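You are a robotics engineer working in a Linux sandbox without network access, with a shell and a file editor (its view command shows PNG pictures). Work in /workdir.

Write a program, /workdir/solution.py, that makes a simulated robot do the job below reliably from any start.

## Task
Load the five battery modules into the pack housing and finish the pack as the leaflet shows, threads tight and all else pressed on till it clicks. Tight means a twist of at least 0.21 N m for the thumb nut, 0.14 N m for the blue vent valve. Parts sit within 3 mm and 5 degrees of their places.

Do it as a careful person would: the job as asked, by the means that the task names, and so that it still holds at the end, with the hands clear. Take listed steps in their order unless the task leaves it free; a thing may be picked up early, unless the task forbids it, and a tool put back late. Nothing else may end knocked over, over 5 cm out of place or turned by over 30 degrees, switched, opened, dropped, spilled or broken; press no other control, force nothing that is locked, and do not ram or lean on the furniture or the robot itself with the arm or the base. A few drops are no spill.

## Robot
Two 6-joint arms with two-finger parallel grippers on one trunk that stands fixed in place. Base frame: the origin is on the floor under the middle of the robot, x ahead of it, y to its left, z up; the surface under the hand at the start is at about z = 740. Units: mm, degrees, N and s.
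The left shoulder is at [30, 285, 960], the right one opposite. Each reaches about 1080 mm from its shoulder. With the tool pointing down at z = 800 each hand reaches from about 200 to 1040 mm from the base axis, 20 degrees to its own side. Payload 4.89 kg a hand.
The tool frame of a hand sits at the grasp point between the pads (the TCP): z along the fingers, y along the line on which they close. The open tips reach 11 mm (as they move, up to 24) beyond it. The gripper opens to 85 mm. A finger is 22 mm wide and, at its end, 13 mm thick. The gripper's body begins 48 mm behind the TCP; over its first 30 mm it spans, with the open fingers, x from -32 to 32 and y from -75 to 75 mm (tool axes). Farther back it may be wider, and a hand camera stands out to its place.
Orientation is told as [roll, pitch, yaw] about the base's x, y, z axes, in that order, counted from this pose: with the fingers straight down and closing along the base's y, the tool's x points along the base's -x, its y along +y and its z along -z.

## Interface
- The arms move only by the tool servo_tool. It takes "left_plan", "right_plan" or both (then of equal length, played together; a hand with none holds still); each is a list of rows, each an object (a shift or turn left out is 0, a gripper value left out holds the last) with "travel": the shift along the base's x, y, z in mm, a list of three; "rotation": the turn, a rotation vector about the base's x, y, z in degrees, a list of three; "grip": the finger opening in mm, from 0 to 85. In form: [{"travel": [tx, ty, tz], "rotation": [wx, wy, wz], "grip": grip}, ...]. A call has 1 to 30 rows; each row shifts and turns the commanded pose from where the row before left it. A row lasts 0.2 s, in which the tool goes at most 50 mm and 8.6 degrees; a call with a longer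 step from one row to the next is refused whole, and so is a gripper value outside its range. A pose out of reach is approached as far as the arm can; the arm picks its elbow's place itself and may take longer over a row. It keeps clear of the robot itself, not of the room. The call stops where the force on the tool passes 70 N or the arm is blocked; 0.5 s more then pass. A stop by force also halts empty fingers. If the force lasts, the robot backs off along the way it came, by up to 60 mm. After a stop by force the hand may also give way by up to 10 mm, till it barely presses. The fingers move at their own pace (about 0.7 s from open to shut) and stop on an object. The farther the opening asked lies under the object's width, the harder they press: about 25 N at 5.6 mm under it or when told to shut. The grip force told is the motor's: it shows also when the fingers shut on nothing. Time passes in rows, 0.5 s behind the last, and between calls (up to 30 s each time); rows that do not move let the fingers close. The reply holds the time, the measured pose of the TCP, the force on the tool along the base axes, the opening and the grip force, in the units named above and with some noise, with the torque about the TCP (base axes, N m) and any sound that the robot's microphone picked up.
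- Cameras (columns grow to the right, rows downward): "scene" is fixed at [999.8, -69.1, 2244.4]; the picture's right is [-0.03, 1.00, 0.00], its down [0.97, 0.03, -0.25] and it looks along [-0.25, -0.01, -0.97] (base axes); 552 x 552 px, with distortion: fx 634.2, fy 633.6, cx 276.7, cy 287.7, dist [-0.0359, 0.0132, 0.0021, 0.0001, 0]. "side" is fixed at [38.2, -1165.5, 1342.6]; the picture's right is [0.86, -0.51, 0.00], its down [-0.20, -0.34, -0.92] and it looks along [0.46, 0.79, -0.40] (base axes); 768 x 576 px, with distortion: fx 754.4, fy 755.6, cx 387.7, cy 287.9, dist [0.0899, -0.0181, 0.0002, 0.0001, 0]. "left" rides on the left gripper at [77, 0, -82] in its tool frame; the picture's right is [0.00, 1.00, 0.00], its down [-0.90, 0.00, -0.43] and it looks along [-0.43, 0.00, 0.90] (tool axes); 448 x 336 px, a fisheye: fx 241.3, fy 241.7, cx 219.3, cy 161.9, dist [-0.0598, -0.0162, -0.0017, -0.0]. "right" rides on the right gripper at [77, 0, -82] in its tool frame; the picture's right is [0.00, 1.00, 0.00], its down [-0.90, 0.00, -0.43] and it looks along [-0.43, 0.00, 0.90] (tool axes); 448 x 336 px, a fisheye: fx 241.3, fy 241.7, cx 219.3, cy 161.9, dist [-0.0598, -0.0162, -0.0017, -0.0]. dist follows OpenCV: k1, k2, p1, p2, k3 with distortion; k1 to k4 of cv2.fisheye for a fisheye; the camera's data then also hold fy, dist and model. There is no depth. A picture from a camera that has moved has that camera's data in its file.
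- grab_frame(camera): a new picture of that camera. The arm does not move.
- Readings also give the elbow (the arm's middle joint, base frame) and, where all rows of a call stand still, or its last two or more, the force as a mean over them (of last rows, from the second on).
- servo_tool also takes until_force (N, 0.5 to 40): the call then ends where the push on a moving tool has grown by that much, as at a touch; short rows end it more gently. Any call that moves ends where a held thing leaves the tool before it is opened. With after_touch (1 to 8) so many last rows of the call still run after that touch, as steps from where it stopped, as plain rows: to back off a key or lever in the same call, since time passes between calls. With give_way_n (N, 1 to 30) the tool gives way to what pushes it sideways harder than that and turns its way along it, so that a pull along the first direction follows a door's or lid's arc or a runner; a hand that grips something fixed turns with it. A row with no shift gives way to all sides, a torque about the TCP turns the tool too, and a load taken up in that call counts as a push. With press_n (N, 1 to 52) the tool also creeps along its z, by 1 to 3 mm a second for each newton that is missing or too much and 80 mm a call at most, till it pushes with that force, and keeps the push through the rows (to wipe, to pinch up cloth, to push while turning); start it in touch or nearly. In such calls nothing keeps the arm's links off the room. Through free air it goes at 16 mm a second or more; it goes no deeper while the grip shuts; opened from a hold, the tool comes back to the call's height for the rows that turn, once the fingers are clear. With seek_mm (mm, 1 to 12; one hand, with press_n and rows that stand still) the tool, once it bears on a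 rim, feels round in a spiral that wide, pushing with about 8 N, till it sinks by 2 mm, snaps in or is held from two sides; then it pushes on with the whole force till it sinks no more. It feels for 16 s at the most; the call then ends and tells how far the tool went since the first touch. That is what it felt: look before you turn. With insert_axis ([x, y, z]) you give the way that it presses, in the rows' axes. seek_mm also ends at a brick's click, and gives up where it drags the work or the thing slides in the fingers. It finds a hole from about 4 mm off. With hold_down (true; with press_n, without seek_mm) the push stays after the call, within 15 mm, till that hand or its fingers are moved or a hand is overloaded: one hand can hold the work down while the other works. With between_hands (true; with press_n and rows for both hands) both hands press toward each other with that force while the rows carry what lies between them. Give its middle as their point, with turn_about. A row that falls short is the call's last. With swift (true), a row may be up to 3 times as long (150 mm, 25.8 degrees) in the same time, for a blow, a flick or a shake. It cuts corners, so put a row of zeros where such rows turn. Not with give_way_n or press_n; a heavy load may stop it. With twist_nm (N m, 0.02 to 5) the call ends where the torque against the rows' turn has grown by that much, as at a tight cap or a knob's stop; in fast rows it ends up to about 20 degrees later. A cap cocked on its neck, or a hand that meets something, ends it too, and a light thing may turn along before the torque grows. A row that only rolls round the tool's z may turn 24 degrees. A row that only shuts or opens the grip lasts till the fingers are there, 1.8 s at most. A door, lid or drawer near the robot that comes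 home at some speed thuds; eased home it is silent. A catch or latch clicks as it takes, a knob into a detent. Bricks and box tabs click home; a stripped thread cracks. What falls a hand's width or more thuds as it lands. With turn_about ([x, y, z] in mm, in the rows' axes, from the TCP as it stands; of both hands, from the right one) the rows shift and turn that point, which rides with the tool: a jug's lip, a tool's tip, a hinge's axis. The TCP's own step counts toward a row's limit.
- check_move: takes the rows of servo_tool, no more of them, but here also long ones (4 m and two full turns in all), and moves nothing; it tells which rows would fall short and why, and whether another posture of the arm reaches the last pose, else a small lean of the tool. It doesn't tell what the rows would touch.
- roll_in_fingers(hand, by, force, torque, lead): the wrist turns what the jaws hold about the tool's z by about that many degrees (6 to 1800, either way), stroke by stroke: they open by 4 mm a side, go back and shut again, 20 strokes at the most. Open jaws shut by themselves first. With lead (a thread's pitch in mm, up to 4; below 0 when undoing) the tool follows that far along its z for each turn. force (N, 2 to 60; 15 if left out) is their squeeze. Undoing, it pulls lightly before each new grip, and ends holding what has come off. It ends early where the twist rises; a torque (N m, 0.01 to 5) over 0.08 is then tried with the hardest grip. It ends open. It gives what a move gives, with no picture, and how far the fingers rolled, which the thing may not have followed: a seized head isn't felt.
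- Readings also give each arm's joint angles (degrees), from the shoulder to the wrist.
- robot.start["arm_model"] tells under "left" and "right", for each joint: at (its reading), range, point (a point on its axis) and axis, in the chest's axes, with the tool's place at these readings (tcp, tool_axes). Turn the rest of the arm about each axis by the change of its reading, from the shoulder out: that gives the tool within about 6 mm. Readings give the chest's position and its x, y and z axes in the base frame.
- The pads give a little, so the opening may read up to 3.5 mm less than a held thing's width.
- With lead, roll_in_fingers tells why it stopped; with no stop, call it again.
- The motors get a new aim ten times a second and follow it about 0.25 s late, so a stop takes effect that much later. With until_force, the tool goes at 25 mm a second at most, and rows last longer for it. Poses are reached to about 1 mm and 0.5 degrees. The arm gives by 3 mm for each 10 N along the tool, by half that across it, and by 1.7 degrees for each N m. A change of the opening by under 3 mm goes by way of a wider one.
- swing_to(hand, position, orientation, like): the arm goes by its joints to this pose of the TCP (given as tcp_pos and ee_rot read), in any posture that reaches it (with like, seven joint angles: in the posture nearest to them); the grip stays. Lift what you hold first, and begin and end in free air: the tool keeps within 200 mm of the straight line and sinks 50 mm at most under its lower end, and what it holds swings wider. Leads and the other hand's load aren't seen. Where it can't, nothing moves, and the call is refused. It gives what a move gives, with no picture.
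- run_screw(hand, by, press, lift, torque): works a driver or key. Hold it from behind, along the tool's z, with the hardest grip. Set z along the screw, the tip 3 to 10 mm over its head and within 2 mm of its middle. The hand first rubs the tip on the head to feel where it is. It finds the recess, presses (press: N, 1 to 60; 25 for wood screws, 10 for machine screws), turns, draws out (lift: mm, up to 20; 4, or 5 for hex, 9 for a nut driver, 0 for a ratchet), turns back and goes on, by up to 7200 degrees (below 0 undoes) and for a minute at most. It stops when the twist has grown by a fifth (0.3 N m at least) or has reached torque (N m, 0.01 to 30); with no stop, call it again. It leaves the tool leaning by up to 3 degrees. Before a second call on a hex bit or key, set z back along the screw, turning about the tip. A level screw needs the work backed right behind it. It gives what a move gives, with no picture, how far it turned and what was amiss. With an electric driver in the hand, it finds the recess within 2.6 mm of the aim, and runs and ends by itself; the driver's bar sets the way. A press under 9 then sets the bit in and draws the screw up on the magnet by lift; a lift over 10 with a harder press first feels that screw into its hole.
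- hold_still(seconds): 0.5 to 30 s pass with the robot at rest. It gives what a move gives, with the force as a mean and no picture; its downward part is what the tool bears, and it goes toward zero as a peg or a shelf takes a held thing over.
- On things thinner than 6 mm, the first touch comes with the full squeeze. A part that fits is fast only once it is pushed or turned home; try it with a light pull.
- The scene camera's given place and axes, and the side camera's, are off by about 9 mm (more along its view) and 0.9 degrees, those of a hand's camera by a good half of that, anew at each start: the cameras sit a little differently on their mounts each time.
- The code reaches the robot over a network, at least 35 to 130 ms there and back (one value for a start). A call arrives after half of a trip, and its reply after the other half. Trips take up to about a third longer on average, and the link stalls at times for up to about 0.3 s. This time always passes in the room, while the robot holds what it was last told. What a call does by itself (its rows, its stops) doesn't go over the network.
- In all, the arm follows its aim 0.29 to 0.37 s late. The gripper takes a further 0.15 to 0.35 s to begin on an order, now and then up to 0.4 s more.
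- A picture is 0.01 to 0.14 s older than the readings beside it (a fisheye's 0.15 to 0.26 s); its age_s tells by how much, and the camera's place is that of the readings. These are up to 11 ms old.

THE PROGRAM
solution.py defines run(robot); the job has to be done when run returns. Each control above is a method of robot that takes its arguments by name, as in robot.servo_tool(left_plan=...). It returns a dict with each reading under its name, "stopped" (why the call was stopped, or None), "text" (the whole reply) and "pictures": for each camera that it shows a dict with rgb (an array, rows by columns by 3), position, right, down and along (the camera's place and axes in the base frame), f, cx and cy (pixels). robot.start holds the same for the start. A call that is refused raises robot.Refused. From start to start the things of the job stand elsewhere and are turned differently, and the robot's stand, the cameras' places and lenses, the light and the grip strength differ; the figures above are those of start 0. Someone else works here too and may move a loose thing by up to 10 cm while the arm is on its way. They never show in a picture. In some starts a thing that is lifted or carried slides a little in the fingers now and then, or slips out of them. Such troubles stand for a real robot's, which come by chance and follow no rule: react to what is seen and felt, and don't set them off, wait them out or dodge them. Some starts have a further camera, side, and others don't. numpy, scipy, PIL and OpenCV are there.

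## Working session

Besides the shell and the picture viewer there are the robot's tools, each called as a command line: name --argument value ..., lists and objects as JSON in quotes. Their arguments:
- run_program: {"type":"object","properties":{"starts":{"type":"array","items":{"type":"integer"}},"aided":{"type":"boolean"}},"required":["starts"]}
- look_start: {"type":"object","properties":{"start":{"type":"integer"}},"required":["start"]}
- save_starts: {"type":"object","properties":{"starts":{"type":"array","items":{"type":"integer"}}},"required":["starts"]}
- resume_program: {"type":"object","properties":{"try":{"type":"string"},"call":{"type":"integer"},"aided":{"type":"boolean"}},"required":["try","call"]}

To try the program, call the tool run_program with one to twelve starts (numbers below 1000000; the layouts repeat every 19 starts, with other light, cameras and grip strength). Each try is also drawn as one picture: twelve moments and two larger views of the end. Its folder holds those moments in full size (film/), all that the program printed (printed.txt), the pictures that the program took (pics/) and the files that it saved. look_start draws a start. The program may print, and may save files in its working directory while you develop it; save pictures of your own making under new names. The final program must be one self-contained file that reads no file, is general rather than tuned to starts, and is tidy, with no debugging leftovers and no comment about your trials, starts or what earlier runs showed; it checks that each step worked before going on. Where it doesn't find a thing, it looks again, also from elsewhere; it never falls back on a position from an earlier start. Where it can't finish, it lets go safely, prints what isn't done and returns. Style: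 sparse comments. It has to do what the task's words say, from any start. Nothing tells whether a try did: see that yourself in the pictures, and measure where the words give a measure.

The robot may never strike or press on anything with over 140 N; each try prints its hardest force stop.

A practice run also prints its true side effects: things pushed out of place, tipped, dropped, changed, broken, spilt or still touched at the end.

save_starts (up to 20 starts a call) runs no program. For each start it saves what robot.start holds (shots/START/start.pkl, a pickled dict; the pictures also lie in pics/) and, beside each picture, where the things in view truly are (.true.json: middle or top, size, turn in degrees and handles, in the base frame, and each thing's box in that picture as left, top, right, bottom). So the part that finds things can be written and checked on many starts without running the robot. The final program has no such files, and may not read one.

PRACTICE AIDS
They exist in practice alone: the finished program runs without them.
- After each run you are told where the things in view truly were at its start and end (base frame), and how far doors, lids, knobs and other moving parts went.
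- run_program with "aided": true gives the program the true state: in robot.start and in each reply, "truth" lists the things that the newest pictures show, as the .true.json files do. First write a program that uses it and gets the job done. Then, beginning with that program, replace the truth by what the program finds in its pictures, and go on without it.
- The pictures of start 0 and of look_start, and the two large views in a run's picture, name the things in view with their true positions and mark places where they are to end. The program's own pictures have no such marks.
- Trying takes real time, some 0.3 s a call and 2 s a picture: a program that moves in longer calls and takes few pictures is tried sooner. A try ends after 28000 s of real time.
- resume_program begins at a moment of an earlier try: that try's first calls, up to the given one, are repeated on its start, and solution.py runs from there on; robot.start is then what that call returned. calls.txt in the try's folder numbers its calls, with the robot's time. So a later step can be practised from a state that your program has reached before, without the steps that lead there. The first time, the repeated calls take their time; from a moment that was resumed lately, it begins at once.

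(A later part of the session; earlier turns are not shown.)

```bash
cd /workdir; grep -h "LOCATE" runs/030_*/log.txt runs/029_*/log.txt | cut -c1-120; cat dev/t36.py; cat dev/rec.py
```

```text
LOCATE leaflet 1.0 [961.66, 19.34, 740.0, 0.0, -60.0, -5.78]
LOCATE housing 0.93 [635.01, -80.31, 740.0, 0.0, 0.0, -1.0]
LOCATE leaflet 0.99 [963.44, 18.71, 740.68, 0.0, -60.0, -5.63]
LOCATE leaflet 0.55 [896.76, 29.98, 740.0, 0.0, -60.0, -4.06]
LOCATE leaflet 0.51 [896.91, 33.0, 740.0, 0.0, -60.0, -4.17]
LOCATE leaflet 0.57 [898.99, 34.29, 740.0, 0.0, -60.0, -3.97]
LOCATE leaflet 0.96 [886.45, 44.55, 740.0, 0.0, -60.0, -4.55]
LOCATE housing 0.96 [532.04, -24.71, 740.0, 0.0, 0.0, 0.0]
LOCATE leaflet 0.98 [888.57, 37.26, 740.25, -0.0, -60.0, -4.14]
LOCATE leaflet 0.71 [823.8, -64.67, 740.0, 0.0, -60.0, -1.28]
LOCATE housing 0.96 [478.5, -37.07, 740.0, 0.0, 0.0, 0.0]
LOCATE leaflet 0.94 [831.6, -58.95, 740.23, 0.0, -60.0, -1.03]
LOCATE leaflet 0.63 [838.21, -48.48, 740.0, -0.0, -60.0, 1.66]
LOCATE leaflet 0.76 [838.64, -49.86, 740.0, 0.0, -60.0, 1.17]
LOCATE housing 0.96 [476.44, 20.59, 740.0, 0.0, 0.0, 1.0]
LOCATE leaflet 0.84 [848.07, -50.68, 740.26, 0.0, -60.0, 1.88]
LOCATE leaflet 1.0 [960.17, 111.21, 740.0, 0.0, -60.0, -1.21]
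LOCATE housing 0.94 [635.01, 63.83, 740.0, 0.0, 0.0, 0.0]
LOCATE leaflet 0.92 [962.29, 113.27, 740.63, 0.0, -60.0, -0.55]
LOCATE leaflet 0.71 [988.37, -71.5, 740.0, 0.0, -60.0, -1.41]
LOCATE housing 0.91 [639.12, -32.95, 740.0, 0.0, 0.0, 0.0]
LOCATE leaflet 0.84 [984.86, -70.35, 740.09, 0.0, -60.0, -1.01]
LOCATE leaflet 0.97 [886.07, -19.82, 740.0, -0.0, -60.0, 4.73]
LOCATE housing 0.97 [534.11, -20.59, 740.0, 0.0, 0.0, 0.0]
LOCATE leaflet 0.91 [886.49, -29.48, 739.96, 0.0, -60.0, 4.91]
LOCATE leaflet 1.0 [985.99, 53.5, 740.0, 0.0, -60.0, -2.54]
LOCATE housing 0.95 [635.0, -35.0, 740.0, 0.0, 0.0, 0.0]
LOCATE leaflet 0.96 [986.0, 58.42, 740.6, -0.0, -60.0, -2.51]
LOCATE leaflet 0.55 [833.03, 48.24, 740.0, 0.0, -60.0, -6.35]
LOCATE leaflet 0.55 [834.17, 45.74, 740.0, -0.0, -60.0, -6.22]
LOCATE leaflet 0.57 [831.8, 45.38, 740.0, -0.0, -60.0, -6.39]
LOCATE leaflet 0.69 [832.62, 36.39, 740.0, -0.0, -60.0, -6.51]
LOCATE leaflet 0.47 [830.62, 39.84, 740.0, 0.0, -60.0, -3.92]
LOCATE leaflet 0.69 [834.55, 38.8, 740.0, -0.0, -60.0, -6.53]
LOCATE leaflet 1.0 [937.84, 59.79, 740.0, 0.0, -60.0, -6.15]
LOCATE housing 0.96 [577.35, 117.36, 740.0, 0.0, 0.0, 1.0]
LOCATE leaflet 0.96 [942.63, 61.02, 740.4, 0.0, -60.0, -6.65]
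LOCATE leaflet 0.59 [931.16, 21.58, 740.0, 0.0, -60.0, -3.04]
LOCATE leaflet 0.91 [931.19, 23.47, 740.0, 0.0, -60.0, -3.25]
LOCATE housing 0.95 [583.53, 76.18, 740.0, 0.0, 0.0, 1.0]
LOCATE leaflet 0.89 [934.61, 18.55, 740.15, 0.0, -60.0, -3.23]
LOCATE leaflet 0.95 [952.73, 177.42, 740.0, 0.0, -60.0, -5.07]
LOCATE housing 0.93 [591.76, 70.01, 740.0, 0.0, 0.0, -1.0]
LOCATE leaflet 0.99 [942.77, 178.54, 740.24, -0.0, -60.0, -5.01]
LOCATE leaflet 0.62 [984.08, 58.25, 740.0, 0.0, -60.0, -3.2]
LOCATE housing 0.44 [639.28, -35.14, 740.0, 0.0, 0.0, -1.0]
LOCATE leaflet 0.64 [986.25, 58.07, 739.75, -0.0, -60.0, -2.65]
LOCATE leaflet 0.49 [932.71, 14.35, 740.0, 0.0, -60.0, -3.63]
LOCATE housing 0.73 [579.33, 64.08, 740.0, 0.0, 0.0, 0.0]
LOCATE leaflet 0.5 [933.67, 18.29, 740.17, -0.0, -60.0, -3.03]
LOCATE leaflet 0.42 [946.73, -39.73, 740.0, 0.0, -60.0, 35.67]
LOCATE housing 0.6 [637.2, -31.0, 740.0, 0.0, 0.0, 0.0]
LOCATE leaflet 0.54 [985.43, 58.58, 739.99, 0.0, -60.0, -2.71]
LOCATE leaflet 0.49 [833.88, 39.68, 740.0, -0.0, -60.0, -6.54]
LOCATE housing 0.82 [486.31, 66.15, 740.0, 0.0, 0.0, 0.0]
LOCATE leaflet 0.5 [831.52, 42.39, 740.03, 0.0, -60.0, -6.22]
LOCATE leaflet 0.45 [946.78, 169.99, 740.0, -0.0, -60.0, -4.4]
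LOCATE housing 0.58 [587.6, 64.09, 740.0, 0.0, 0.0, 1.0]
LOCATE leaflet 0.36 [882.17, 236.56, 740.0, 0.0, -60.0, -29.19]
LOCATE leaflet 0.36 [897.68, 271.1, 740.0, -0.0, -60.0, -31.63]
LOCATE leaflet 0.52 [944.22, 177.16, 740.0, -0.0, -60.0, -5.23]
LOCATE leaflet 0.46 [804.13, 37.36, 740.0, -0.0, -60.0, -3.56]
LOCATE housing 0.59 [473.91, 26.87, 740.0, 0.0, 0.0, -1.0]
LOCATE leaflet 0.46 [815.85, 26.12, 740.3, 0.0, -60.0, -2.97]
from rec import *
for st in (43,44,34,35,1006,1003):
    d,H,cor=setup(29,st); V=loadall(d,cor); n=len(V)
    out=[]
    for i in [0]+list(range(16,n-6))+[n-6,n-3,1]:
        t=time.time(); q,p=find_leaflet(V[i],H[2,3]); out.append(f'{q:.2f} {numbers(p)[[0,1,5]].round(0).tolist()}')
    print(st,round(time.time()-t,1),'L',*out)
    print('   H',*[f'{q:.2f} {numbers(p)[[0,1,5]].round(0).tolist()}' for q,p in (find_housing(load(d,i),740) for i in (1,0,n-1,n-2))])
    b=Assembler(Fake(st)); b.table,b.housing=H[2,3],H; b.fixed.append(Part(HOUSING_SOLID,H))
    b.leaflet=Part(LEAFLET,find_leaflet(V[n-7],b.table)[1])
    b.tabletop=np.max([Plan(v,b.table).tabletop for v in V[-6:]],0)
    for v in V[-6:]: b.refresh(v)
    T=truths(st); err=[]
    for p in b.loose:
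        c=[t for t in T if NAMES.get(t['name']) is p.kind]
        if c:
            e=min(norm(np.array(t['centre'][:2])-p.xy) for t in c); err.append(e)
            if e>4 or p.trust<.5: print('      ',p.kind.name,p.xy,round(p.trust,2),round(e,1))
    have=Counter(p.kind.name for p in b.loose); want=Counter(s.kind.name for s in JOB)
    print('   parts',round(max(err),1),dict(want-have),dict(have-want),cv2.erode(b.tabletop,disc_kernel(40))[::10,::10].sum())
import sys,json,time,pickle,glob,os
exec(''.join(open(f).read() for f in sorted(glob.glob('/workdir/src/p[0-9]*.py'))))
np.set_printoptions(precision=2,suppress=True,linewidth=190,legacy='1.25')
NAMES={'small battery module':MODULE,'black clamp bar':BAR,'thumb nut':NUT,'orange busbar link':LINK,'red pole cover':RED_COVER,'black pole cover':BLACK_COVER,'yellow coolant cap':COOLANT_CAP}
PAL={'table':(120,90,60),'red':(0,0,255),'orange':(0,140,255),'yellow':(0,255,255),'green':(0,180,0),'blue':(255,0,0),'dark':(0,0,0),'white':(255,255,255)}
def labelimg(v):
    m=v.colours(); im=np.zeros(v.rgb.shape,np.uint8)
    for k,c in PAL.items(): im[m[k]]=c
    im[v.usable==0]=(90,0,90); return im
def show(v): return np.clip(v.rgb[...,::-1]*[1.15,1,.85],0,255).astype(np.uint8)
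def overlay(v,parts,s=1,im=None):
    im=cv2.resize(show(v) if im is None else im,None,fx=s,fy=s,interpolation=cv2.INTER_CUBIC)
    for k,T in parts:
        e=k.edges(apply(inv(T),v.eye))
        if not len(e): continue
        for u in v.project(apply(T,e[:,:3])): cv2.circle(im,tuple((((u+.5)*s-.5)*16).astype(int)),8,(0,255,0),-1,16,4)
    return im
def tile(ims,n):
    ims=list(ims); ims=[cv2.resize(i,ims[0].shape[1::-1]) for i in ims]
    while len(ims)%n: ims.append(np.zeros_like(ims[0]))
    return np.vstack([np.hstack(ims[i:i+n]) for i in range(0,len(ims),n)])
def save(ims,n,name='a'): cv2.imwrite(f'/workdir/pics/{name}.png',tile(ims,n))
def folder(run,start): return f'/workdir/runs/{run:03d}_start{start}'
def load(d,n,cor=None):
    p=pickle.load(open(f'{d}/v{n:03d}.pkl','rb')); p['rgb']=cv2.imdecode(p['rgb'],1); c=p['camera']
    C=(cor or {}).get(c,np.eye(4))
    v=View(c,p,C,frame(*p[c+'_tcp_pos'],*p[c+'_ee_rot']),p[c+'_grip_width'])
    v.p=p; return v
def loadall(d,cor=None): return [load(d,n,cor) for n in range(len(glob.glob(d+'/v*.pkl')))]
def zoom(v,kind,T,r=55,s=3.4,span=3,centre=None):
    u=v.project(apply(T,[[0,0,kind.top/2] if centre is None else centre]))[0]; M=np.array([[s,0,(r-u[0])*s],[0,s,(r-u[1])*s]])
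    im=cv2.warpAffine(show(v),M,(int(2*r*s),)*2,flags=cv2.INTER_CUBIC)
    e=kind.edges(apply(inv(T),v.eye)); E=np.c_[apply(T,e[:,:3]),e[:,3:6]@T[:3,:3].T,e[:,6:9]@T[:3,:3].T,e[:,9:]]; E=E[v.visible(E[:,:3])]
    if len(E):
        px,n,seen=v.measure(E,span)
        for q in v.project(E[:,:3]): cv2.circle(im,tuple(((M@[*q,1])*16).astype(int)),16,(255,0,255),-1,16,4)
        for q in px[seen]: cv2.circle(im,tuple(((M@[*q,1])*16).astype(int)),16,(0,255,0),-1,16,4)
    return im
def log(*a): pass
KIT={s.kind:sum(t.kind is s.kind for t in JOB) for s in JOB}
class Fake:
    def __init__(s,n): s.start=pickle.load(open(f'/workdir/shots/{n%19}/start.pkl','rb'))
def setup(run,st):
    d=folder(run,st)
    if not os.path.exists(d+'/cal.pkl'):
        L=open(d+'/log.txt').read().split('\n'); a=max(i for i,l in enumerate(L) if l.startswith('LOCATE housing')); b=max(i for i,l in enumerate(L) if l.startswith('CAL'))
        V=[load(d,int(l.split()[2])) for l in L[a:b] if ' view ' in l]
        pickle.dump(calibrate(V,frame(*eval(L[a][L[a].index('['):])))[:2],open(d+'/cal.pkl','wb'))
    H,cor=pickle.load(open(d+'/cal.pkl','rb')); return d,H,cor
def truths(st):
    T={}
    for f in glob.glob(f'/workdir/shots/{st%19}/pics/*.true.json'):
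        j=json.load(open(f))
        for t in (j if isinstance(j,list) else j['things']): T[t['name'],tuple(t['centre'])]=t
    return list(T.values())
```

```bash
cd /workdir; sed -n 440,665p runs/030_start52/log.txt | cut -c1-190
```

```text
   #390 648.6 l 1 536.0 167.6 849.3 R 0.2 0.1 144.3 F -1.6 -2.7 0.6 M -0.05 0.02 -0.01 g 29.4 30.6 
   #391 652.6 l 16 536.0 168.1 848.2 R -0.1 0.1 -171.4 F -2.2 1.7 2.1 M -0.04 0.0 0.01 g 29.4 30.6 
   #392 654.4 l 1 536.0 168.1 848.2 R -0.1 0.1 -171.6 F -0.4 0.8 -0.6 M 0.04 0.04 0.01 g 37.7 0.0 
   #393 655.4 l 1 536.0 168.1 848.2 R -0.1 0.2 -171.6 F -1.3 -0.2 -0.1 M -0.02 0.05 0.02 g 37.7 0.0 
   #394 659.5 l 17 536.0 167.7 848.1 R -0.1 0.1 144.4 F 0.4 -0.1 -0.5 M 0.02 0.03 0.01 g 37.7 0.1 
   #395 660.9 l 1 535.7 167.3 848.3 R -0.1 0.1 144.4 F 0.0 -1.2 0.2 M -0.04 0.02 0.02 g 29.9 31.1 
   #396 664.8 l 16 535.8 168.1 847.3 R -0.1 0.3 -171.8 F 0.5 2.8 2.3 M -0.01 0.05 0.01 g 29.9 30.8 
   #397 666.8 l 1 535.8 168.2 847.3 R -0.1 0.3 -172.0 F 0.4 0.6 0.1 M -0.01 0.01 0.01 g 37.9 0.1 
   #398 667.8 l 1 535.8 168.2 847.3 R -0.1 0.3 -172.0 F 0.0 -0.6 -0.1 M 0.0 -0.04 0.02 g 37.9 0.0 
   #399 672.0 l 17 537.0 168.1 846.4 R 0.2 0.2 144.8 F 0.1 0.0 0.9 M -0.03 0.0 0.01 g 37.9 0.1 
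   #400 673.5 l 1 536.3 167.2 846.5 R 0.3 0.2 144.7 F -0.8 -2.3 0.3 M -0.09 0.05 0.0 g 29.0 31.0 
   #401 677.9 l 16 536.3 168.4 845.4 R 0.0 0.3 -171.0 F 1.9 1.6 0.3 M -0.02 0.0 0.03 g 29.0 31.0 
   #402 679.2 l 1 534.9 167.8 845.4 R 0.0 0.3 -171.1 F 0.3 0.8 -0.3 M 0.0 -0.01 0.0 g 38.4 0.1 
   #403 680.2 l 1 535.0 167.9 845.4 R 0.0 0.3 -171.1 F -0.2 -0.6 0.6 M -0.05 0.0 -0.03 g 38.4 0.0 
   #404 684.3 l 17 535.3 167.9 845.6 R 0.0 0.0 144.2 F 0.9 0.1 0.0 M 0.03 0.01 0.0 g 38.4 0.1 
   #405 685.7 l 1 535.2 167.8 845.7 R 0.0 0.0 144.2 F -0.5 -0.5 0.1 M 0.01 0.02 0.0 g 30.0 31.1 
   #406 690.2 l 14 534.9 168.1 844.9 R 0.1 0.3 -75.7 F -0.7 -0.5 0.0 M -0.02 -0.05 -0.1 g 30.0 31.3 stopped in row 14 (left hand): the torque grew by the amount asked; the commanded pose is 
   #407 691.1 l 1 534.9 168.1 844.9 R 0.1 0.3 -74.2 F -0.1 -0.5 0.3 M 0.0 0.01 -0.04 g 30.0 31.6 
   #408 692.5 l 1 534.9 168.1 844.9 R 0.1 0.3 -74.2 F 0.4 0.0 -0.4 M -0.02 0.0 0.0 g 35.8 0.0 
   #409 693.9 l 3 533.8 166.9 877.1 R 0.1 0.3 -74.2 F -0.2 0.1 0.0 M 0.02 0.02 -0.02 g 35.8 0.0 
   #410 695.4 l 1 533.8 166.8 877.2 R 0.1 0.3 -74.2 F 0.2 -0.1 0.6 M -0.01 0.0 -0.01 g 0.2 24.2 
   #411 696.4 l 1 534.7 166.3 872.6 R 0.1 0.3 -74.2 F 0.3 0.5 0.5 M -0.01 0.02 -0.01 g 0.2 24.0 
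   #412 698.8 l 11 534.5 168.8 856.1 R 0.1 0.3 -74.2 F 0.6 0.6 1.2 M 0.0 0.02 0.02 g 0.2 24.2 stopped in row 9 (left hand): the force on the tool changed by as much as was asked; the command
PRESS thumb nut 1.34 1.2
   #413 700.0 l 2 534.9 168.3 876.3 R -0.2 -0.1 -74.2 F -0.2 0.6 -0.3 M -0.02 0.02 -0.01 g 0.2 23.6 
   #414 701.5 l 1 535.0 168.4 876.3 R -0.2 -0.1 -74.2 F 1.1 0.1 0.6 M 0.02 0.02 -0.03 g 37.8 0.1 
   #415 703.7 l 7 534.5 168.5 844.4 R -0.2 -0.1 -74.2 F -0.1 -0.5 0.6 M 0.0 0.01 0.02 g 37.8 0.1 
   #416 704.6 l 1 534.4 168.5 844.4 R -0.2 -0.1 -74.2 F -0.2 0.6 -0.9 M 0.01 0.0 -0.01 g 37.8 0.1 
   #417 705.6 l 1 534.4 168.5 844.4 R -0.2 -0.1 -74.2 F 0.3 0.2 0.0 M 0.01 0.01 0.01 g 37.8 0.1 
   #418 708.8 l 12 534.8 167.6 843.7 R -0.1 -0.1 144.6 F -0.4 0.7 -0.9 M 0.01 0.0 0.04 g 37.8 0.1 
   #419 710.1 l 1 534.9 167.9 843.8 R -0.1 -0.1 144.6 F -0.1 1.5 0.5 M 0.03 0.0 0.02 g 29.7 30.7 
   #420 711.1 l 16 534.9 167.9 843.8 R -0.1 -0.1 140.8 F 0.6 0.8 0.2 M -0.02 -0.04 -0.09 g 29.7 31.2 stopped in row 2 (left hand): the torque grew by the amount asked; the commanded pose is 
   #421 712.0 l 1 535.0 167.9 843.8 R -0.1 -0.1 141.9 F 0.1 0.0 -0.1 M -0.04 0.0 0.01 g 29.7 30.8 
   #422 713.6 l 1 535.0 167.9 843.8 R -0.1 -0.1 141.9 F 0.0 -0.3 0.4 M -0.01 -0.01 -0.01 g 36.0 0.0 
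   #423 715.0 l 3 534.3 166.4 876.9 R -0.1 -0.1 141.9 F 0.9 0.3 0.4 M -0.01 0.02 0.01 g 36.0 0.0 
   #424 716.5 l 1 534.3 166.4 877.0 R -0.1 -0.1 141.9 F 0.3 -0.1 0.4 M -0.02 0.0 0.03 g 0.1 25.5 
   #425 717.6 l 2 534.1 167.5 866.3 R -0.1 -0.1 141.9 F 0.2 -0.1 -0.8 M 0.0 0.03 -0.01 g 0.1 25.1 
   #426 719.7 l 9 535.6 168.2 856.0 R -0.1 -0.1 141.9 F 0.1 -0.4 0.2 M -0.01 0.02 0.01 g 0.1 24.7 stopped in row 7 (left hand): the force on the tool changed by as much as was asked; the com
PRESS thumb nut 1.24 0.2
   #427 720.9 l 2 535.9 169.0 875.7 R -0.1 -0.1 141.9 F -1.0 -0.1 -1.2 M 0.02 -0.03 -0.03 g 0.1 25.5 
   #428 722.4 l 1 535.8 168.8 876.0 R -0.1 -0.1 141.9 F -0.7 0.1 0.1 M 0.0 -0.01 -0.03 g 37.9 0.0 
   #429 724.6 l 7 534.8 168.9 843.2 R -0.1 -0.1 141.9 F 0.1 -0.8 0.2 M 0.03 0.0 -0.04 g 37.9 0.1 
   #430 725.5 l 1 534.7 168.9 843.3 R -0.1 -0.1 141.9 F -0.3 -0.9 -0.7 M 0.01 0.02 0.0 g 37.9 0.1 
   #431 726.5 l 1 534.7 168.9 843.3 R -0.1 -0.1 141.9 F -0.6 -0.5 -0.6 M 0.04 0.01 0.0 g 37.9 0.1 
   #432 727.7 l 2 534.4 168.1 844.2 R -0.1 -0.1 144.6 F 0.6 0.6 -0.5 M 0.01 0.03 0.02 g 37.9 0.1 
   #433 729.0 l 1 534.6 168.3 844.2 R -0.1 -0.1 144.6 F 0.3 1.0 0.8 M 0.07 -0.07 -0.02 g 29.9 30.9 
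   #434 730.1 l 16 534.8 168.2 844.1 R -0.1 -0.1 135.3 F 0.7 0.6 -0.6 M -0.01 0.0 -0.1 g 29.1 31.0 stopped in row 3 (left hand): the torque grew by the amount asked; the commanded pose is no
   #435 731.0 l 1 534.8 168.2 844.1 R -0.1 -0.1 136.9 F -0.9 -0.6 1.0 M 0.02 0.01 -0.05 g 29.1 30.9 
   #436 732.4 l 1 534.8 168.2 844.1 R -0.1 -0.1 136.9 F 0.8 0.1 0.4 M 0.0 0.02 0.0 g 35.2 0.0 
   #437 733.8 l 3 535.1 168.6 877.0 R -0.1 -0.1 136.9 F -0.2 0.2 0.3 M 0.0 -0.02 0.0 g 35.3 0.0 
   #438 735.3 l 1 535.2 168.6 877.1 R -0.1 -0.1 136.9 F 0.0 -0.6 0.4 M 0.0 0.04 0.04 g 0.2 22.0 
   #439 736.5 l 2 534.5 168.8 865.6 R -0.1 -0.1 136.9 F 0.1 -0.5 -0.4 M 0.01 -0.01 -0.01 g 0.2 22.0 
   #440 738.4 l 9 534.2 167.9 856.1 R -0.1 -0.1 136.9 F 0.2 -0.1 0.9 M 0.01 0.0 -0.01 g 0.2 21.8 stopped in row 7 (left hand): the force on the tool changed by as much as was asked; the comm
PRESS thumb nut 1.34 0.9
   #441 739.5 l 2 534.3 167.8 876.5 R -0.1 -0.1 136.9 F 0.9 0.8 0.8 M -0.02 0.0 0.01 g 0.2 22.4 
   #442 741.1 l 1 534.4 167.8 876.5 R -0.1 -0.1 136.9 F 0.9 1.3 -0.2 M 0.02 0.0 0.04 g 37.9 0.1 
   #443 743.2 l 7 535.5 168.1 844.1 R -0.1 -0.1 136.9 F 0.9 0.2 -0.2 M 0.05 -0.02 0.01 g 37.9 0.1 
   #444 744.2 l 1 535.4 168.0 844.2 R -0.1 -0.1 136.9 F 0.1 -0.9 0.0 M -0.01 -0.02 0.02 g 37.9 0.0 
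   #445 745.1 l 1 535.4 168.0 844.2 R -0.1 -0.1 136.9 F 1.1 -0.7 -0.1 M 0.02 -0.01 0.02 g 37.9 0.1 
   #446 746.3 l 2 534.8 168.7 844.2 R -0.1 -0.1 144.5 F 0.3 0.2 0.4 M -0.02 -0.01 -0.03 g 37.9 0.0 
   #447 747.7 l 1 534.6 168.3 844.3 R -0.2 -0.1 144.4 F 0.9 1.2 0.8 M 0.07 -0.01 0.0 g 29.7 31.2 
   #448 748.6 l 16 534.5 168.4 844.3 R -0.2 -0.1 142.3 F -0.3 1.1 0.3 M -0.05 0.03 -0.11 g 28.9 30.6 stopped in row 2 (left hand): the torque grew by the amount asked; the commanded pose is 
   #449 749.5 l 1 534.5 168.4 844.3 R -0.2 -0.1 142.8 F 0.1 0.4 0.7 M 0.02 0.05 -0.02 g 28.9 30.8 
   #450 750.9 l 1 534.6 168.4 844.4 R -0.2 -0.1 142.9 F 0.3 0.5 -0.2 M -0.02 0.01 -0.03 g 35.2 0.0 
   #451 752.3 l 3 533.3 168.9 876.5 R -0.2 -0.1 142.9 F 0.4 -0.5 -0.1 M 0.02 -0.04 0.02 g 35.7 0.1 
   #452 753.8 l 1 533.3 168.9 876.6 R -0.2 -0.1 142.9 F -0.7 0.3 0.6 M 0.0 0.01 0.02 g 0.0 22.0 
   #453 755.0 l 2 534.5 168.3 865.1 R -0.2 -0.1 142.9 F 0.5 -0.6 0.0 M -0.04 0.02 -0.01 g 0.0 21.8 
   #454 756.9 l 9 535.1 167.5 856.1 R -0.2 -0.1 142.9 F 0.2 -0.3 -0.4 M 0.01 0.0 0.0 g 0.0 22.0 stopped in row 7 (left hand): the force on the tool changed by as much as was asked; the comma
PRESS thumb nut 1.34 -0.4
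   #455 758.0 l 2 533.8 167.0 877.9 R -0.2 -0.1 142.9 F -1.0 0.3 0.1 M -0.01 0.04 0.01 g 0.0 22.3 
   #456 759.6 l 1 533.8 167.1 878.0 R -0.2 -0.1 142.9 F -0.7 -0.9 -0.7 M 0.01 -0.05 -0.01 g 38.2 0.1 
   #457 761.8 l 7 534.6 168.4 842.8 R -0.2 -0.1 142.9 F 0.4 0.5 -0.2 M -0.03 0.03 0.0 g 38.2 0.1 
   #458 762.7 l 1 534.5 168.4 842.9 R -0.2 -0.1 142.9 F 0.2 -0.1 0.0 M 0.0 0.03 -0.01 g 38.2 0.1 
   #459 763.7 l 1 534.5 168.4 842.9 R -0.2 -0.1 142.9 F -0.6 -0.7 0.0 M 0.05 0.0 0.0 g 38.2 0.1 
   #460 764.9 l 2 535.0 168.8 843.6 R -0.2 -0.1 144.5 F 0.7 0.6 -1.1 M 0.0 0.03 0.02 g 38.2 0.0 
   #461 766.2 l 1 534.6 168.1 843.7 R -0.1 -0.1 144.4 F -1.7 -2.5 0.1 M 0.08 0.03 -0.04 g 29.0 30.7 
   #462 767.1 l 16 534.6 168.1 843.7 R -0.1 -0.1 143.2 F -0.4 -0.6 -0.3 M 0.09 0.03 -0.09 g 29.0 30.8 stopped in row 2 (left hand): the torque grew by the amount asked; the commanded pose is
   #463 768.0 l 1 534.7 168.1 843.7 R -0.1 -0.1 140.6 F -0.2 -1.1 0.1 M 0.0 -0.01 0.09 g 29.0 30.7 
   #464 769.0 l 1 534.7 168.1 843.7 R -0.1 -0.1 137.1 F 0.1 0.4 -0.1 M 0.05 -0.03 0.16 g 29.0 31.4 
   #465 770.0 l 1 534.7 168.2 843.7 R -0.1 -0.1 133.4 F 0.7 -0.3 0.2 M 0.02 0.02 0.14 g 29.0 31.0 
   #466 770.9 l 1 534.7 168.2 843.7 R -0.1 -0.1 130.0 F 0.1 0.2 1.2 M -0.02 -0.03 0.11 g 29.0 30.5 
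   #467 771.9 l 1 534.7 168.2 843.7 R -0.1 -0.1 126.6 F -0.2 0.2 -0.1 M 0.0 0.03 0.16 g 29.0 30.9 
   #468 772.8 l 1 534.8 168.2 843.7 R -0.1 -0.2 123.1 F 0.8 -0.2 0.1 M -0.01 0.0 0.14 g 29.0 30.6 
   #469 773.8 l 1 534.8 168.2 843.6 R -0.1 -0.1 119.6 F -0.8 0.2 -0.7 M 0.06 -0.07 0.11 g 29.0 30.6 
   #470 774.8 l 1 534.8 168.3 843.6 R -0.2 -0.1 115.9 F 2.8 -1.8 -0.1 M 0.0 -0.02 0.17 g 29.0 30.5 
   #471 775.7 l 1 534.8 168.3 843.6 R -0.2 0.0 112.6 F -0.1 -0.1 -0.4 M -0.01 -0.09 0.13 g 29.0 30.8 
   #472 776.7 l 1 534.9 168.3 843.6 R -0.2 -0.1 109.0 F 0.4 -0.4 1.0 M 0.02 0.03 0.13 g 29.0 30.7 
   #473 777.6 l 1 534.9 168.3 843.6 R -0.2 0.0 105.7 F -0.2 -0.6 2.9 M 0.04 -0.02 0.13 g 29.0 30.6 
   #474 778.6 l 1 534.9 168.4 843.6 R -0.2 0.0 102.3 F 0.0 0.7 2.8 M -0.03 0.05 0.17 g 29.0 30.6 
   #475 779.5 l 1 535.0 168.4 843.6 R -0.2 0.0 98.6 F 1.1 0.0 1.9 M -0.04 0.02 0.15 g 29.0 30.9 
   #476 780.5 l 1 535.0 168.4 843.5 R -0.2 0.0 95.1 F 0.3 -0.7 0.6 M 0.02 0.04 0.18 g 29.0 31.1 
   #477 781.5 l 1 535.0 168.4 843.5 R -0.2 0.0 91.6 F 3.4 -2.7 -0.9 M -0.02 0.0 0.14 g 29.0 30.5 
   #478 782.5 l 1 535.0 168.4 843.5 R -0.2 0.0 88.1 F 2.4 2.3 -0.3 M -0.04 0.07 0.14 g 29.0 31.0 
   #479 783.4 l 1 535.1 168.4 843.5 R -0.1 -0.1 84.7 F 2.3 3.2 0.1 M -0.01 0.0 0.15 g 29.0 30.6 
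   #480 784.4 l 1 535.1 168.4 843.5 R -0.1 -0.1 81.1 F 1.7 2.4 0.4 M 0.02 0.02 0.15 g 29.0 30.7 
   #481 785.3 l 1 535.1 168.7 843.6 R -0.1 -0.1 77.6 F 0.4 0.0 -0.1 M -0.06 0.02 0.16 g 29.0 30.8 
   #482 786.3 l 1 535.1 168.7 843.6 R -0.1 -0.1 74.1 F 0.9 -0.3 0.1 M -0.02 0.06 0.16 g 29.0 30.9 
   #483 787.2 l 1 535.2 168.6 843.6 R -0.1 -0.1 70.6 F 1.6 2.9 0.2 M -0.04 0.01 0.19 g 29.0 30.4 
   #484 788.2 l 1 535.2 168.6 843.5 R 0.0 -0.2 67.2 F 1.2 2.3 -1.0 M 0.0 0.0 0.18 g 29.0 30.7 
   #485 789.2 l 1 535.2 168.6 843.5 R 0.0 -0.2 63.6 F 0.9 -0.1 0.4 M 0.03 -0.02 0.15 g 29.0 31.0 
   #486 791.0 l 1 535.3 168.6 843.5 R 0.0 -0.2 60.0 F -0.3 -0.7 -1.2 M 0.04 -0.03 0.07 g 28.9 30.8 
   #487 792.0 l 1 535.3 168.6 843.5 R 0.0 -0.2 56.7 F 1.8 -1.2 -1.5 M -0.02 -0.01 0.18 g 28.9 31.0 
   #488 793.0 l 1 535.3 168.5 843.5 R 0.0 -0.1 53.3 F 2.8 -1.5 -0.2 M 0.03 0.02 0.16 g 28.9 31.4 
   #489 793.9 l 1 535.3 168.5 843.5 R 0.0 -0.2 49.7 F 3.7 0.4 0.0 M -0.03 0.01 0.2 g 28.9 30.7 
   #490 794.9 l 1 535.3 168.5 843.5 R 0.0 -0.2 46.2 F 3.6 -0.4 -0.2 M 0.02 0.04 0.18 g 28.9 30.5 
   #491 795.9 l 1 535.3 168.4 843.5 R 0.0 -0.3 42.8 F 3.2 -0.4 -1.0 M -0.01 0.04 0.15 g 28.9 30.6 
   #492 796.8 l 1 535.4 168.4 843.5 R 0.0 -0.3 39.0 F 4.1 -2.3 -1.5 M 0.04 0.04 0.22 g 28.9 30.8 
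   #493 797.8 l 1 535.4 168.4 843.5 R 0.0 -0.3 35.7 F 3.7 -2.9 -1.0 M 0.05 0.04 0.15 g 28.9 31.3 
   #494 798.8 l 1 535.4 168.3 843.4 R 0.0 -0.3 32.3 F -0.5 -0.7 0.5 M -0.02 0.02 0.15 g 28.9 30.7 
   #495 799.8 l 1 535.4 168.3 843.4 R 0.0 -0.3 28.6 F 2.6 -2.4 -0.1 M 0.06 0.01 0.17 g 28.9 31.0 
   #496 800.7 l 1 535.4 168.3 843.4 R 0.1 -0.3 25.3 F 2.7 -2.5 -0.3 M -0.02 0.04 0.17 g 28.9 30.6 
   #497 801.7 l 1 535.4 168.3 843.4 R 0.0 -0.3 21.7 F 5.6 0.8 -0.2 M 0.03 0.0 0.18 g 28.9 30.9 
   #498 802.6 l 1 535.4 168.3 843.4 R -0.1 -0.4 18.1 F 5.9 -4.9 -0.6 M 0.08 0.01 0.18 g 28.9 31.2 
   #499 803.6 l 1 535.4 168.2 843.4 R -0.1 -0.4 14.7 F 2.4 -2.6 0.5 M 0.07 -0.01 0.11 g 28.9 30.8 
   #500 804.6 l 1 535.4 168.2 843.4 R 0.0 -0.5 11.2 F 3.2 -1.7 -0.6 M 0.08 0.04 0.17 g 28.9 30.7 
   #501 805.5 l 1 535.4 168.2 843.4 R -0.1 -0.3 7.8 F 3.1 -1.2 -0.2 M -0.02 -0.05 0.19 g 28.9 30.7 
   #502 806.5 l 1 535.4 168.2 843.4 R -0.1 -0.3 4.2 F 1.6 -4.9 0.1 M 0.13 -0.01 0.15 g 28.9 30.9 
   #503 807.4 l 1 535.4 168.0 843.3 R -0.1 -0.3 0.5 F 4.6 -2.3 -2.7 M 0.03 -0.01 0.19 g 28.9 31.1 
   #504 808.4 l 1 535.4 168.0 843.3 R -0.1 -0.3 -2.9 F 1.0 -5.2 0.0 M 0.04 0.0 0.21 g 28.9 30.6 
   #505 809.4 l 1 535.4 168.0 843.3 R -0.1 -0.3 -6.4 F 3.2 -2.9 0.4 M 0.07 0.0 0.15 g 28.9 30.6 
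   #506 810.3 l 1 535.4 168.0 843.2 R -0.1 -0.4 -9.7 F 2.8 -3.0 0.8 M 0.01 0.0 0.18 g 28.9 31.2 
   #507 811.3 l 1 535.4 167.9 843.2 R 0.0 -0.3 -13.5 F 4.4 1.1 0.1 M 0.03 0.01 0.19 g 28.9 31.0 
   #508 812.2 l 1 535.4 167.9 843.2 R 0.0 -0.4 -16.7 F 4.8 0.2 -0.6 M 0.03 -0.01 0.18 g 28.9 30.7 
   #509 813.2 l 1 535.3 167.9 843.2 R 0.0 -0.4 -20.2 F 3.2 -2.7 -1.2 M 0.0 0.04 0.2 g 28.9 30.8 
   #510 814.4 l 1 535.3 167.9 843.2 R 0.0 -0.4 -23.8 F 2.4 -2.3 0.2 M -0.09 -0.08 0.21 g 28.9 30.5 
   #511 815.4 l 1 535.3 167.8 843.2 R 0.0 -0.3 -27.3 F 3.4 -1.4 0.5 M -0.08 -0.13 0.19 g 28.9 31.1 
   #512 816.4 l 1 535.3 167.8 843.2 R -0.1 -0.3 -31.0 F 2.7 -1.0 -0.1 M 0.02 -0.02 0.2 g 28.9 30.6 
   #513 817.3 l 1 535.2 167.9 843.2 R -0.1 -0.5 -34.4 F 4.8 -2.8 0.0 M -0.01 -0.02 0.17 g 28.9 30.7 
   #514 818.3 l 1 535.3 167.8 843.2 R -0.1 -0.3 -37.8 F 3.1 -2.1 -0.3 M -0.09 -0.11 0.19 g 28.9 30.6 
   #515 819.2 l 1 535.2 167.8 843.2 R -0.1 -0.5 -41.4 F 5.2 -3.2 0.8 M -0.12 -0.13 0.18 g 28.9 30.9 
   #516 820.2 l 1 535.2 167.8 843.2 R -0.1 -0.5 -44.9 F 6.0 -2.5 0.8 M -0.1 -0.17 0.22 g 28.9 30.5 
   #517 821.1 l 1 535.2 167.8 843.2 R -0.1 -0.5 -48.2 F 5.9 -3.1 -2.1 M -0.1 -0.27 0.2 g 28.9 30.9 
   #518 822.1 l 1 535.2 167.8 843.2 R -0.2 -0.4 -51.7 F 6.5 -3.9 -3.1 M -0.12 -0.19 0.19 g 28.9 30.9 
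   #519 823.0 l 1 535.1 167.8 843.2 R -0.1 -0.6 -55.3 F 6.2 -4.2 -2.5 M -0.02 -0.03 0.22 g 28.9 30.6 
   #520 824.0 l 1 535.1 167.8 843.2 R 0.0 -0.5 -58.9 F 5.7 -4.5 -2.8 M -0.04 -0.01 0.22 g 29.1 30.7 
   #521 825.0 l 1 535.1 167.8 843.2 R -0.1 -0.5 -62.5 F 4.6 -5.5 -2.9 M -0.13 -0.18 0.18 g 29.1 30.7 
   #522 825.9 l 1 535.1 167.8 843.2 R -0.1 -0.4 -65.7 F 3.5 -1.4 -2.4 M -0.08 -0.18 0.2 g 29.1 30.5 
   #523 826.9 l 1 535.1 167.8 843.2 R -0.1 -0.4 -69.2 F 4.7 -2.1 -2.6 M -0.02 0.04 0.21 g 29.1 30.1 
   #524 827.9 l 1 535.1 167.8 843.2 R -0.1 -0.4 -72.8 F 1.9 -4.3 -1.5 M 0.01 0.0 0.15 g 29.1 31.4 
   #525 829.0 l 1 535.0 167.8 843.2 R 0.0 -0.3 -76.2 F 3.0 -3.0 -2.3 M -0.02 0.04 0.19 g 29.1 30.8 
   #526 830.0 l 1 535.0 167.8 843.1 R 0.0 -0.4 -79.7 F 3.3 -3.5 -2.0 M 0.0 0.04 0.2 g 29.1 31.2 
   #527 830.9 l 1 535.0 167.8 843.1 R 0.0 -0.4 -83.3 F -0.2 -2.7 0.4 M -0.16 0.1 0.21 g 29.1 31.2 
   #528 831.9 l 1 535.0 167.8 843.1 R 0.0 -0.4 -86.6 F 0.7 -4.9 0.3 M 0.0 0.03 0.18 g 29.1 30.5 
   #529 832.9 l 1 535.0 167.8 843.1 R -0.1 -0.5 -90.2 F 2.4 -4.6 0.2 M 0.02 -0.02 0.19 g 29.1 30.8 
   #530 833.8 l 1 535.0 167.8 843.1 R 0.0 -0.3 -93.7 F 3.4 -2.0 -0.6 M 0.01 0.08 0.21 g 29.1 30.5 
   #531 834.8 l 1 535.0 167.8 843.1 R 0.0 -0.3 -97.3 F 4.1 -3.0 -2.6 M 0.04 0.0 0.2 g 29.1 30.8 
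   #532 835.7 l 1 535.0 167.8 843.1 R 0.0 -0.3 -100.6 F -0.3 -0.8 0.3 M -0.06 -0.03 0.2 g 29.1 30.5 
   #533 836.7 l 1 534.9 167.8 843.1 R 0.0 -0.3 -104.4 F 0.7 0.0 -3.6 M 0.02 -0.01 0.18 g 29.1 31.1 
   #534 837.7 l 1 534.9 167.8 843.1 R 0.0 -0.3 -107.8 F 1.2 -1.0 0.6 M -0.03 0.01 0.19 g 29.1 30.5 
   #535 838.6 l 1 534.9 167.8 843.0 R 0.0 -0.3 -111.3 F 0.6 -1.1 0.8 M 0.0 0.02 0.23 g 29.1 30.3 
   #536 839.8 l 1 534.9 167.8 843.0 R 0.0 -0.4 -114.7 F 0.9 -1.3 -4.2 M 0.07 -0.05 0.14 g 29.1 31.0 
   #537 840.7 l 1 534.8 167.8 843.4 R 0.0 -0.1 -118.4 F 2.4 -2.2 -1.1 M 0.05 0.02 0.25 g 29.1 30.5 
   #538 841.6 l 1 534.9 167.8 843.4 R 0.0 -0.1 -121.8 F 0.1 -0.3 0.2 M -0.05 0.02 0.24 g 29.1 31.0 
   #539 842.6 l 1 534.8 167.8 843.4 R 0.0 -0.1 -125.4 F -0.4 0.5 -0.7 M 0.01 0.01 0.24 g 29.1 31.1 
   #540 844.5 l 1 534.8 167.8 843.4 R 0.0 -0.2 -129.0 F -0.6 0.6 -1.0 M 0.07 0.02 0.06 g 29.1 30.4 
   #541 845.4 l 1 534.8 167.8 843.4 R 0.0 -0.2 -132.1 F -0.3 0.4 -0.2 M -0.14 0.01 0.22 g 29.1 30.8 
   #542 846.4 l 1 534.8 167.8 843.4 R 0.1 -0.2 -135.9 F 4.2 0.1 -1.2 M -0.02 0.0 0.27 g 29.1 30.7 
TROUBLE the thumb nut doesn't get tight
   #543 847.4 l 1 534.8 167.8 843.4 R 0.1 -0.1 -136.1 F 3.8 0.2 -0.5 M -0.03 0.02 0.13 g 29.1 30.9 
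   #544 850.1 l 1 534.8 167.8 840.8 R 0.0 -0.1 -136.1 F 0.2 -0.2 0.4 M 0.0 0.0 0.0 g 35.3 0.0 
   #545 851.7 l 1 534.8 167.8 840.8 R 0.0 -0.1 -136.1 F -0.8 0.2 0.5 M 0.01 0.05 0.0 g 38.5 0.1 
   #546 852.7 l 1 535.2 168.5 843.1 R 0.1 -0.1 -136.1 F -0.5 -0.1 -0.8 M 0.04 -0.01 -0.02 g 38.5 0.1 
   #547 853.6 l 1 535.1 168.5 843.0 R 0.0 -0.1 -136.1 F -0.7 -0.5 0.3 M -0.02 0.02 0.01 g 38.5 0.1 
   #548 854.6 l 1 535.1 168.6 843.0 R 0.0 -0.1 -136.1 F -1.0 0.3 -0.6 M -0.01 -0.02 0.03 g 38.5 0.1 
   #549 858.5 l 16 534.7 168.7 842.7 R 0.0 -0.1 144.3 F -0.1 -1.5 0.2 M -0.02 0.0 0.01 g 38.5 0.1 
   #550 859.9 l 1 534.4 168.2 842.7 R 0.1 -0.1 144.2 F -2.0 -0.9 0.6 M -0.09 0.06 -0.01 g 29.6 31.0 
   #551 860.8 l 16 534.5 168.2 842.8 R 0.1 0.0 143.1 F -0.2 0.2 0.1 M 0.04 -0.02 -0.17 g 29.4 31.0 stopped in row 2 (left hand): the torque grew by the amount asked; the commanded pose is no
   #552 861.8 l 1 534.5 168.2 842.8 R 0.1 0.0 140.7 F -0.1 -0.4 -0.2 M -0.03 0.02 0.24 g 29.4 30.9 
   #553 863.6 l 1 534.5 168.2 842.8 R 0.1 0.0 136.7 F 0.3 0.0 -0.4 M -0.09 0.01 0.1 g 29.4 31.2 
   #554 864.6 l 1 534.5 168.3 842.8 R 0.1 -0.1 133.4 F -0.5 0.0 -2.9 M 0.05 -0.04 0.21 g 28.8 30.4 
   #555 865.6 l 1 534.5 168.3 842.8 R 0.1 -0.1 130.0 F -0.3 -0.5 0.3 M -0.03 0.01 0.25 g 28.8 30.7 
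   #556 866.5 l 1 534.6 168.3 842.8 R 0.1 -0.1 126.5 F -3.0 1.2 0.1 M 0.03 -0.04 0.26 g 28.8 30.6 
   #557 867.5 l 1 534.6 168.3 842.7 R 0.1 -0.2 123.1 F 0.6 0.9 -0.2 M -0.07 0.08 0.24 g 28.8 30.6 
   #558 868.4 l 1 534.7 168.3 842.7 R 0.1 -0.2 119.6 F -0.3 -0.8 0.2 M -0.01 -0.07 0.24 g 28.8 31.0 
   #559 869.4 l 1 534.7 168.3 842.7 R 0.1 -0.2 116.2 F -0.3 -0.9 -0.2 M 0.09 -0.09 0.26 g 28.8 30.8 
   #560 870.3 l 1 534.7 168.3 842.7 R 0.0 -0.2 112.8 F 2.0 2.0 0.4 M -0.05 0.02 0.26 g 28.8 30.8 
   #561 871.3 l 1 534.7 168.3 842.7 R 0.0 -0.3 109.1 F 1.7 2.4 0.1 M 0.02 -0.02 0.22 g 28.8 30.6 
   #562 872.3 l 1 534.7 168.3 842.7 R 0.0 -0.2 105.8 F 2.0 -1.9 -0.4 M 0.01 0.0 0.28 g 28.8 30.9 
   #563 873.2 l 1 534.8 168.3 842.7 R 0.0 -0.2 101.9 F 3.1 -1.3 0.2 M -0.02 0.0 0.27 g 28.8 30.6 
   #564 874.2 l 1 534.8 168.4 842.7 R -0.1 -0.1 98.6 F 3.6 -2.3 -0.1 M -0.03 0.04 0.29 g 28.8 30.6 
   #565 875.1 l 1 534.8 168.4 842.7 R -0.1 -0.1 95.2 F 1.3 0.0 0.3 M -0.06 0.07 0.28 g 28.8 30.4 
TIGHT thumb nut [0.24, 0.1, 0.21, 0.25, 0.26, 0.24, 0.24, 0.26, 0.26, 0.22, 0.28, 0.27, 0.29, 0.28]
   #566 876.1 l 1 534.8 168.4 842.7 R -0.1 -0.1 95.0 F 0.9 0.2 -0.3 M 0.15 -0.07 0.12 g 28.8 31.1 
   #567 878.4 l 1 534.8 168.4 842.6 R -0.1 -0.1 94.4 F 0.1 -1.1 -1.2 M -0.01 -0.03 0.0 g 34.3 0.1 
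   #568 879.8 l 3 533.7 168.3 878.8 R -0.1 -0.1 94.5 F -0.1 0.0 -0.3 M 0.02 -0.01 0.01 g 34.3 0.2 
   #569 881.3 l 1 533.6 168.2 878.9 R -0.1 -0.1 94.5 F 0.0 -0.9 -1.1 M -0.03 0.0 0.04 g 0.0 22.3 
   #570 882.5 l 2 534.9 168.5 865.1 R -0.1 -0.1 94.4 F 0.8 -0.9 0.7 M -0.01 0.02 0.01 g 0.0 22.5 
   #571 884.3 l 8 533.1 167.6 855.0 R -0.1 -0.1 94.5 F 0.6 -0.4 0.8 M -0.03 -0.02 -0.03 g 0.0 21.7 stopped in row 6 (left hand): the force on the tool changed by as much as was asked; the co
PRESS thumb nut 0.24 0.8
   #572 885.5 l 2 534.1 168.8 877.5 R -0.1 -0.1 94.5 F -0.3 -0.4 -1.1 M 0.0 -0.03 -0.02 g 0.0 22.3 
   #573 888.7 l 12 538.4 -229.4 870.5 R 0.3 -0.1 -0.6 F 0.7 -0.2 0.3 M 0.04 0.01 0.01 g 0.0 22.2 
   #574 890.2 l 1 538.0 -229.2 870.6 R 0.2 -0.1 -0.6 F 0.8 -0.6 -0.7 M -0.02 0.0 -0.01 g 38.2 0.1 
   #575 892.2 l 6 535.0 -228.1 842.0 R 0.3 -0.1 -0.6 F -0.9 0.9 -0.3 M 0.04 0.01 -0.02 g 38.2 0.1 
   #576 893.1 l 1 535.1 -228.1 842.2 R 0.2 -0.1 -0.6 F 0.9 0.5 0.6 M -0.03 0.01 0.01 g 38.2 0.2 
   #577 894.1 l 1 535.0 -228.1 842.2 R 0.2 -0.1 -0.6 F 0.8 0.0 0.1 M 0.01 0.02 0.02 g 38.2 0.1 
   #578 896.3 l 7 535.4 -227.6 842.9 R 0.3 -0.2 113.7 F -0.1 0.2 0.1 M 0.03 0.0 0.03 g 38.2 0.0 
   #579 897.6 l 1 535.0 -227.7 843.0 R 0.3 -0.2 113.6 F -0.5 0.0 0.5 M 0.01 0.14 0.07 g 29.4 31.3 
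   #580 898.5 l 16 535.0 -227.8 842.9 R 0.2 -0.1 110.3 F -1.0 -0.6 0.4 M 0.02 -0.03 -0.39 g 29.4 30.5 stopped in row 2 (left hand): the torque grew by the amount asked; the commanded pose is
   #581 899.5 l 1 535.0 -227.8 842.9 R 0.2 -0.2 109.6 F -0.7 -0.3 0.5 M 0.0 0.0 0.14 g 29.4 31.3 
   #582 901.4 l 1 535.0 -227.7 842.9 R 0.2 -0.3 105.9 F -1.7 4.5 -0.9 M -0.05 0.14 0.01 g 29.2 30.7 
   #583 902.3 l 1 535.1 -228.0 843.0 R 0.3 -0.1 103.0 F 0.0 -0.4 0.0 M 0.05 -0.12 0.39 g 29.2 30.5 
   #584 903.3 l 1 535.1 -227.9 843.2 R 0.3 -0.1 99.7 F 0.7 0.1 -3.0 M 0.0 -0.01 0.48 g 30.0 30.5 
TIGHT thumb nut [0.14, 0.01, 0.39, 0.48]
   #585 904.3 l 1 535.1 -227.9 843.2 R 0.3 -0.1 99.6 F -0.7 1.3 -1.3 M 0.04 -0.06 0.37 g 30.0 30.6 
   #586 906.5 l 1 535.4 -228.3 843.6 R 0.3 -0.1 99.0 F 0.8 -0.2 0.3 M -0.01 0.0 0.01 g 35.7 0.0 
   #587 907.9 l 3 534.9 -227.1 875.9 R 0.3 -0.1 99.1 F 0.6 0.3 -0.1 M 0.0 0.01 0.0 g 35.7 0.1 
   #588 909.3 l 1 534.7 -227.1 876.2 R 0.3 -0.1 99.1 F 0.2 0.3 0.6 M -0.02 0.0 0.01 g 0.0 25.6 
   #589 910.4 l 2 534.8 -227.3 864.6 R 0.3 -0.1 99.1 F -0.3 -0.5 0.3 M 0.0 0.01 0.03 g 0.0 25.2 
   #590 912.2 l 8 534.8 -228.5 854.9 R 0.3 -0.1 99.0 F -0.4 -0.1 2.2 M -0.03 0.0 0.01 g 0.0 24.5 stopped in row 6 (left hand): the force on the tool changed by as much as was asked; the comm
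PRESS thumb nut 0.14 2.2
   #591 913.4 l 2 534.6 -228.4 876.8 R 0.3 -0.1 99.1 F 0.4 -0.3 0.2 M 0.0 0.01 -0.03 g 0.0 25.0 
   #592 916.6 l 12 534.2 170.1 868.3 R -0.2 -0.3 -0.7 F 0.0 0.0 0.1 M -0.02 0.06 0.03 g 0.0 25.0 
   #593 918.1 l 1 534.3 169.9 868.4 R -0.1 -0.3 -0.6 F 0.5 0.5 0.1 M 0.03 0.0 -0.02 g 38.0 0.0 
   #594 920.1 l 6 536.0 167.6 842.0 R -0.1 -0.2 -0.6 F -0.7 -0.5 0.3 M 0.02 -0.01 0.01 g 38.0 0.0 
   #595 921.0 l 1 536.1 167.6 842.1 R -0.1 -0.3 -0.6 F 1.1 -0.2 0.6 M 0.01 -0.02 -0.02 g 38.0 0.2 
   #596 922.0 l 1 536.1 167.6 842.1 R -0.1 -0.3 -0.6 F 1.0 0.3 0.0 M 0.04 -0.02 0.01 g 38.0 0.0 
   #597 924.6 l 9 534.4 168.9 842.8 R 0.0 -0.3 144.3 F -0.2 -0.3 0.1 M 0.03 -0.03 -0.04 g 38.0 0.0 
   #598 925.9 l 1 534.1 168.5 842.9 R 0.0 -0.3 144.3 F -2.1 -2.4 0.6 M 0.16 -0.1 -0.06 g 30.1 30.6 
   #599 926.8 l 16 534.1 168.5 842.8 R 0.1 -0.3 143.7 F -0.4 0.0 -0.3 M 0.01 0.01 -0.08 g 29.4 30.1 stopped in row 2 (left hand): the torque grew by the amount asked; the commanded pose is n
   #600 927.7 l 1 534.1 168.6 842.9 R 0.1 -0.3 140.9 F -2.2 -0.1 1.9 M 0.02 -0.02 0.25 g 29.4 30.1 
   #601 928.7 l 1 534.2 168.6 842.8 R 0.1 -0.3 137.6 F 0.7 -0.6 -0.2 M -0.13 0.15 0.27 g 29.4 30.9 
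   #602 929.6 l 1 534.3 168.6 842.8 R 0.1 -0.3 134.0 F -3.8 -0.6 0.7 M 0.1 -0.14 0.29 g 29.4 30.5 
   #603 930.6 l 1 534.3 168.7 842.8 R 0.1 -0.3 130.7 F -1.0 -3.4 0.8 M -0.05 -0.04 0.33 g 29.4 31.1 
TIGHT thumb nut [0.25, 0.27, 0.29, 0.33]
   #604 931.6 l 1 534.3 168.7 842.8 R 0.1 -0.3 130.4 F -2.5 -2.1 1.0 M 0.01 0.03 0.19 g 29.4 30.2 
   #605 933.4 l 1 535.0 169.6 842.9 R 0.1 -0.3 129.9 F -0.4 0.6 -0.3 M -0.02 0.02 -0.01 g 35.4 0.1 
```

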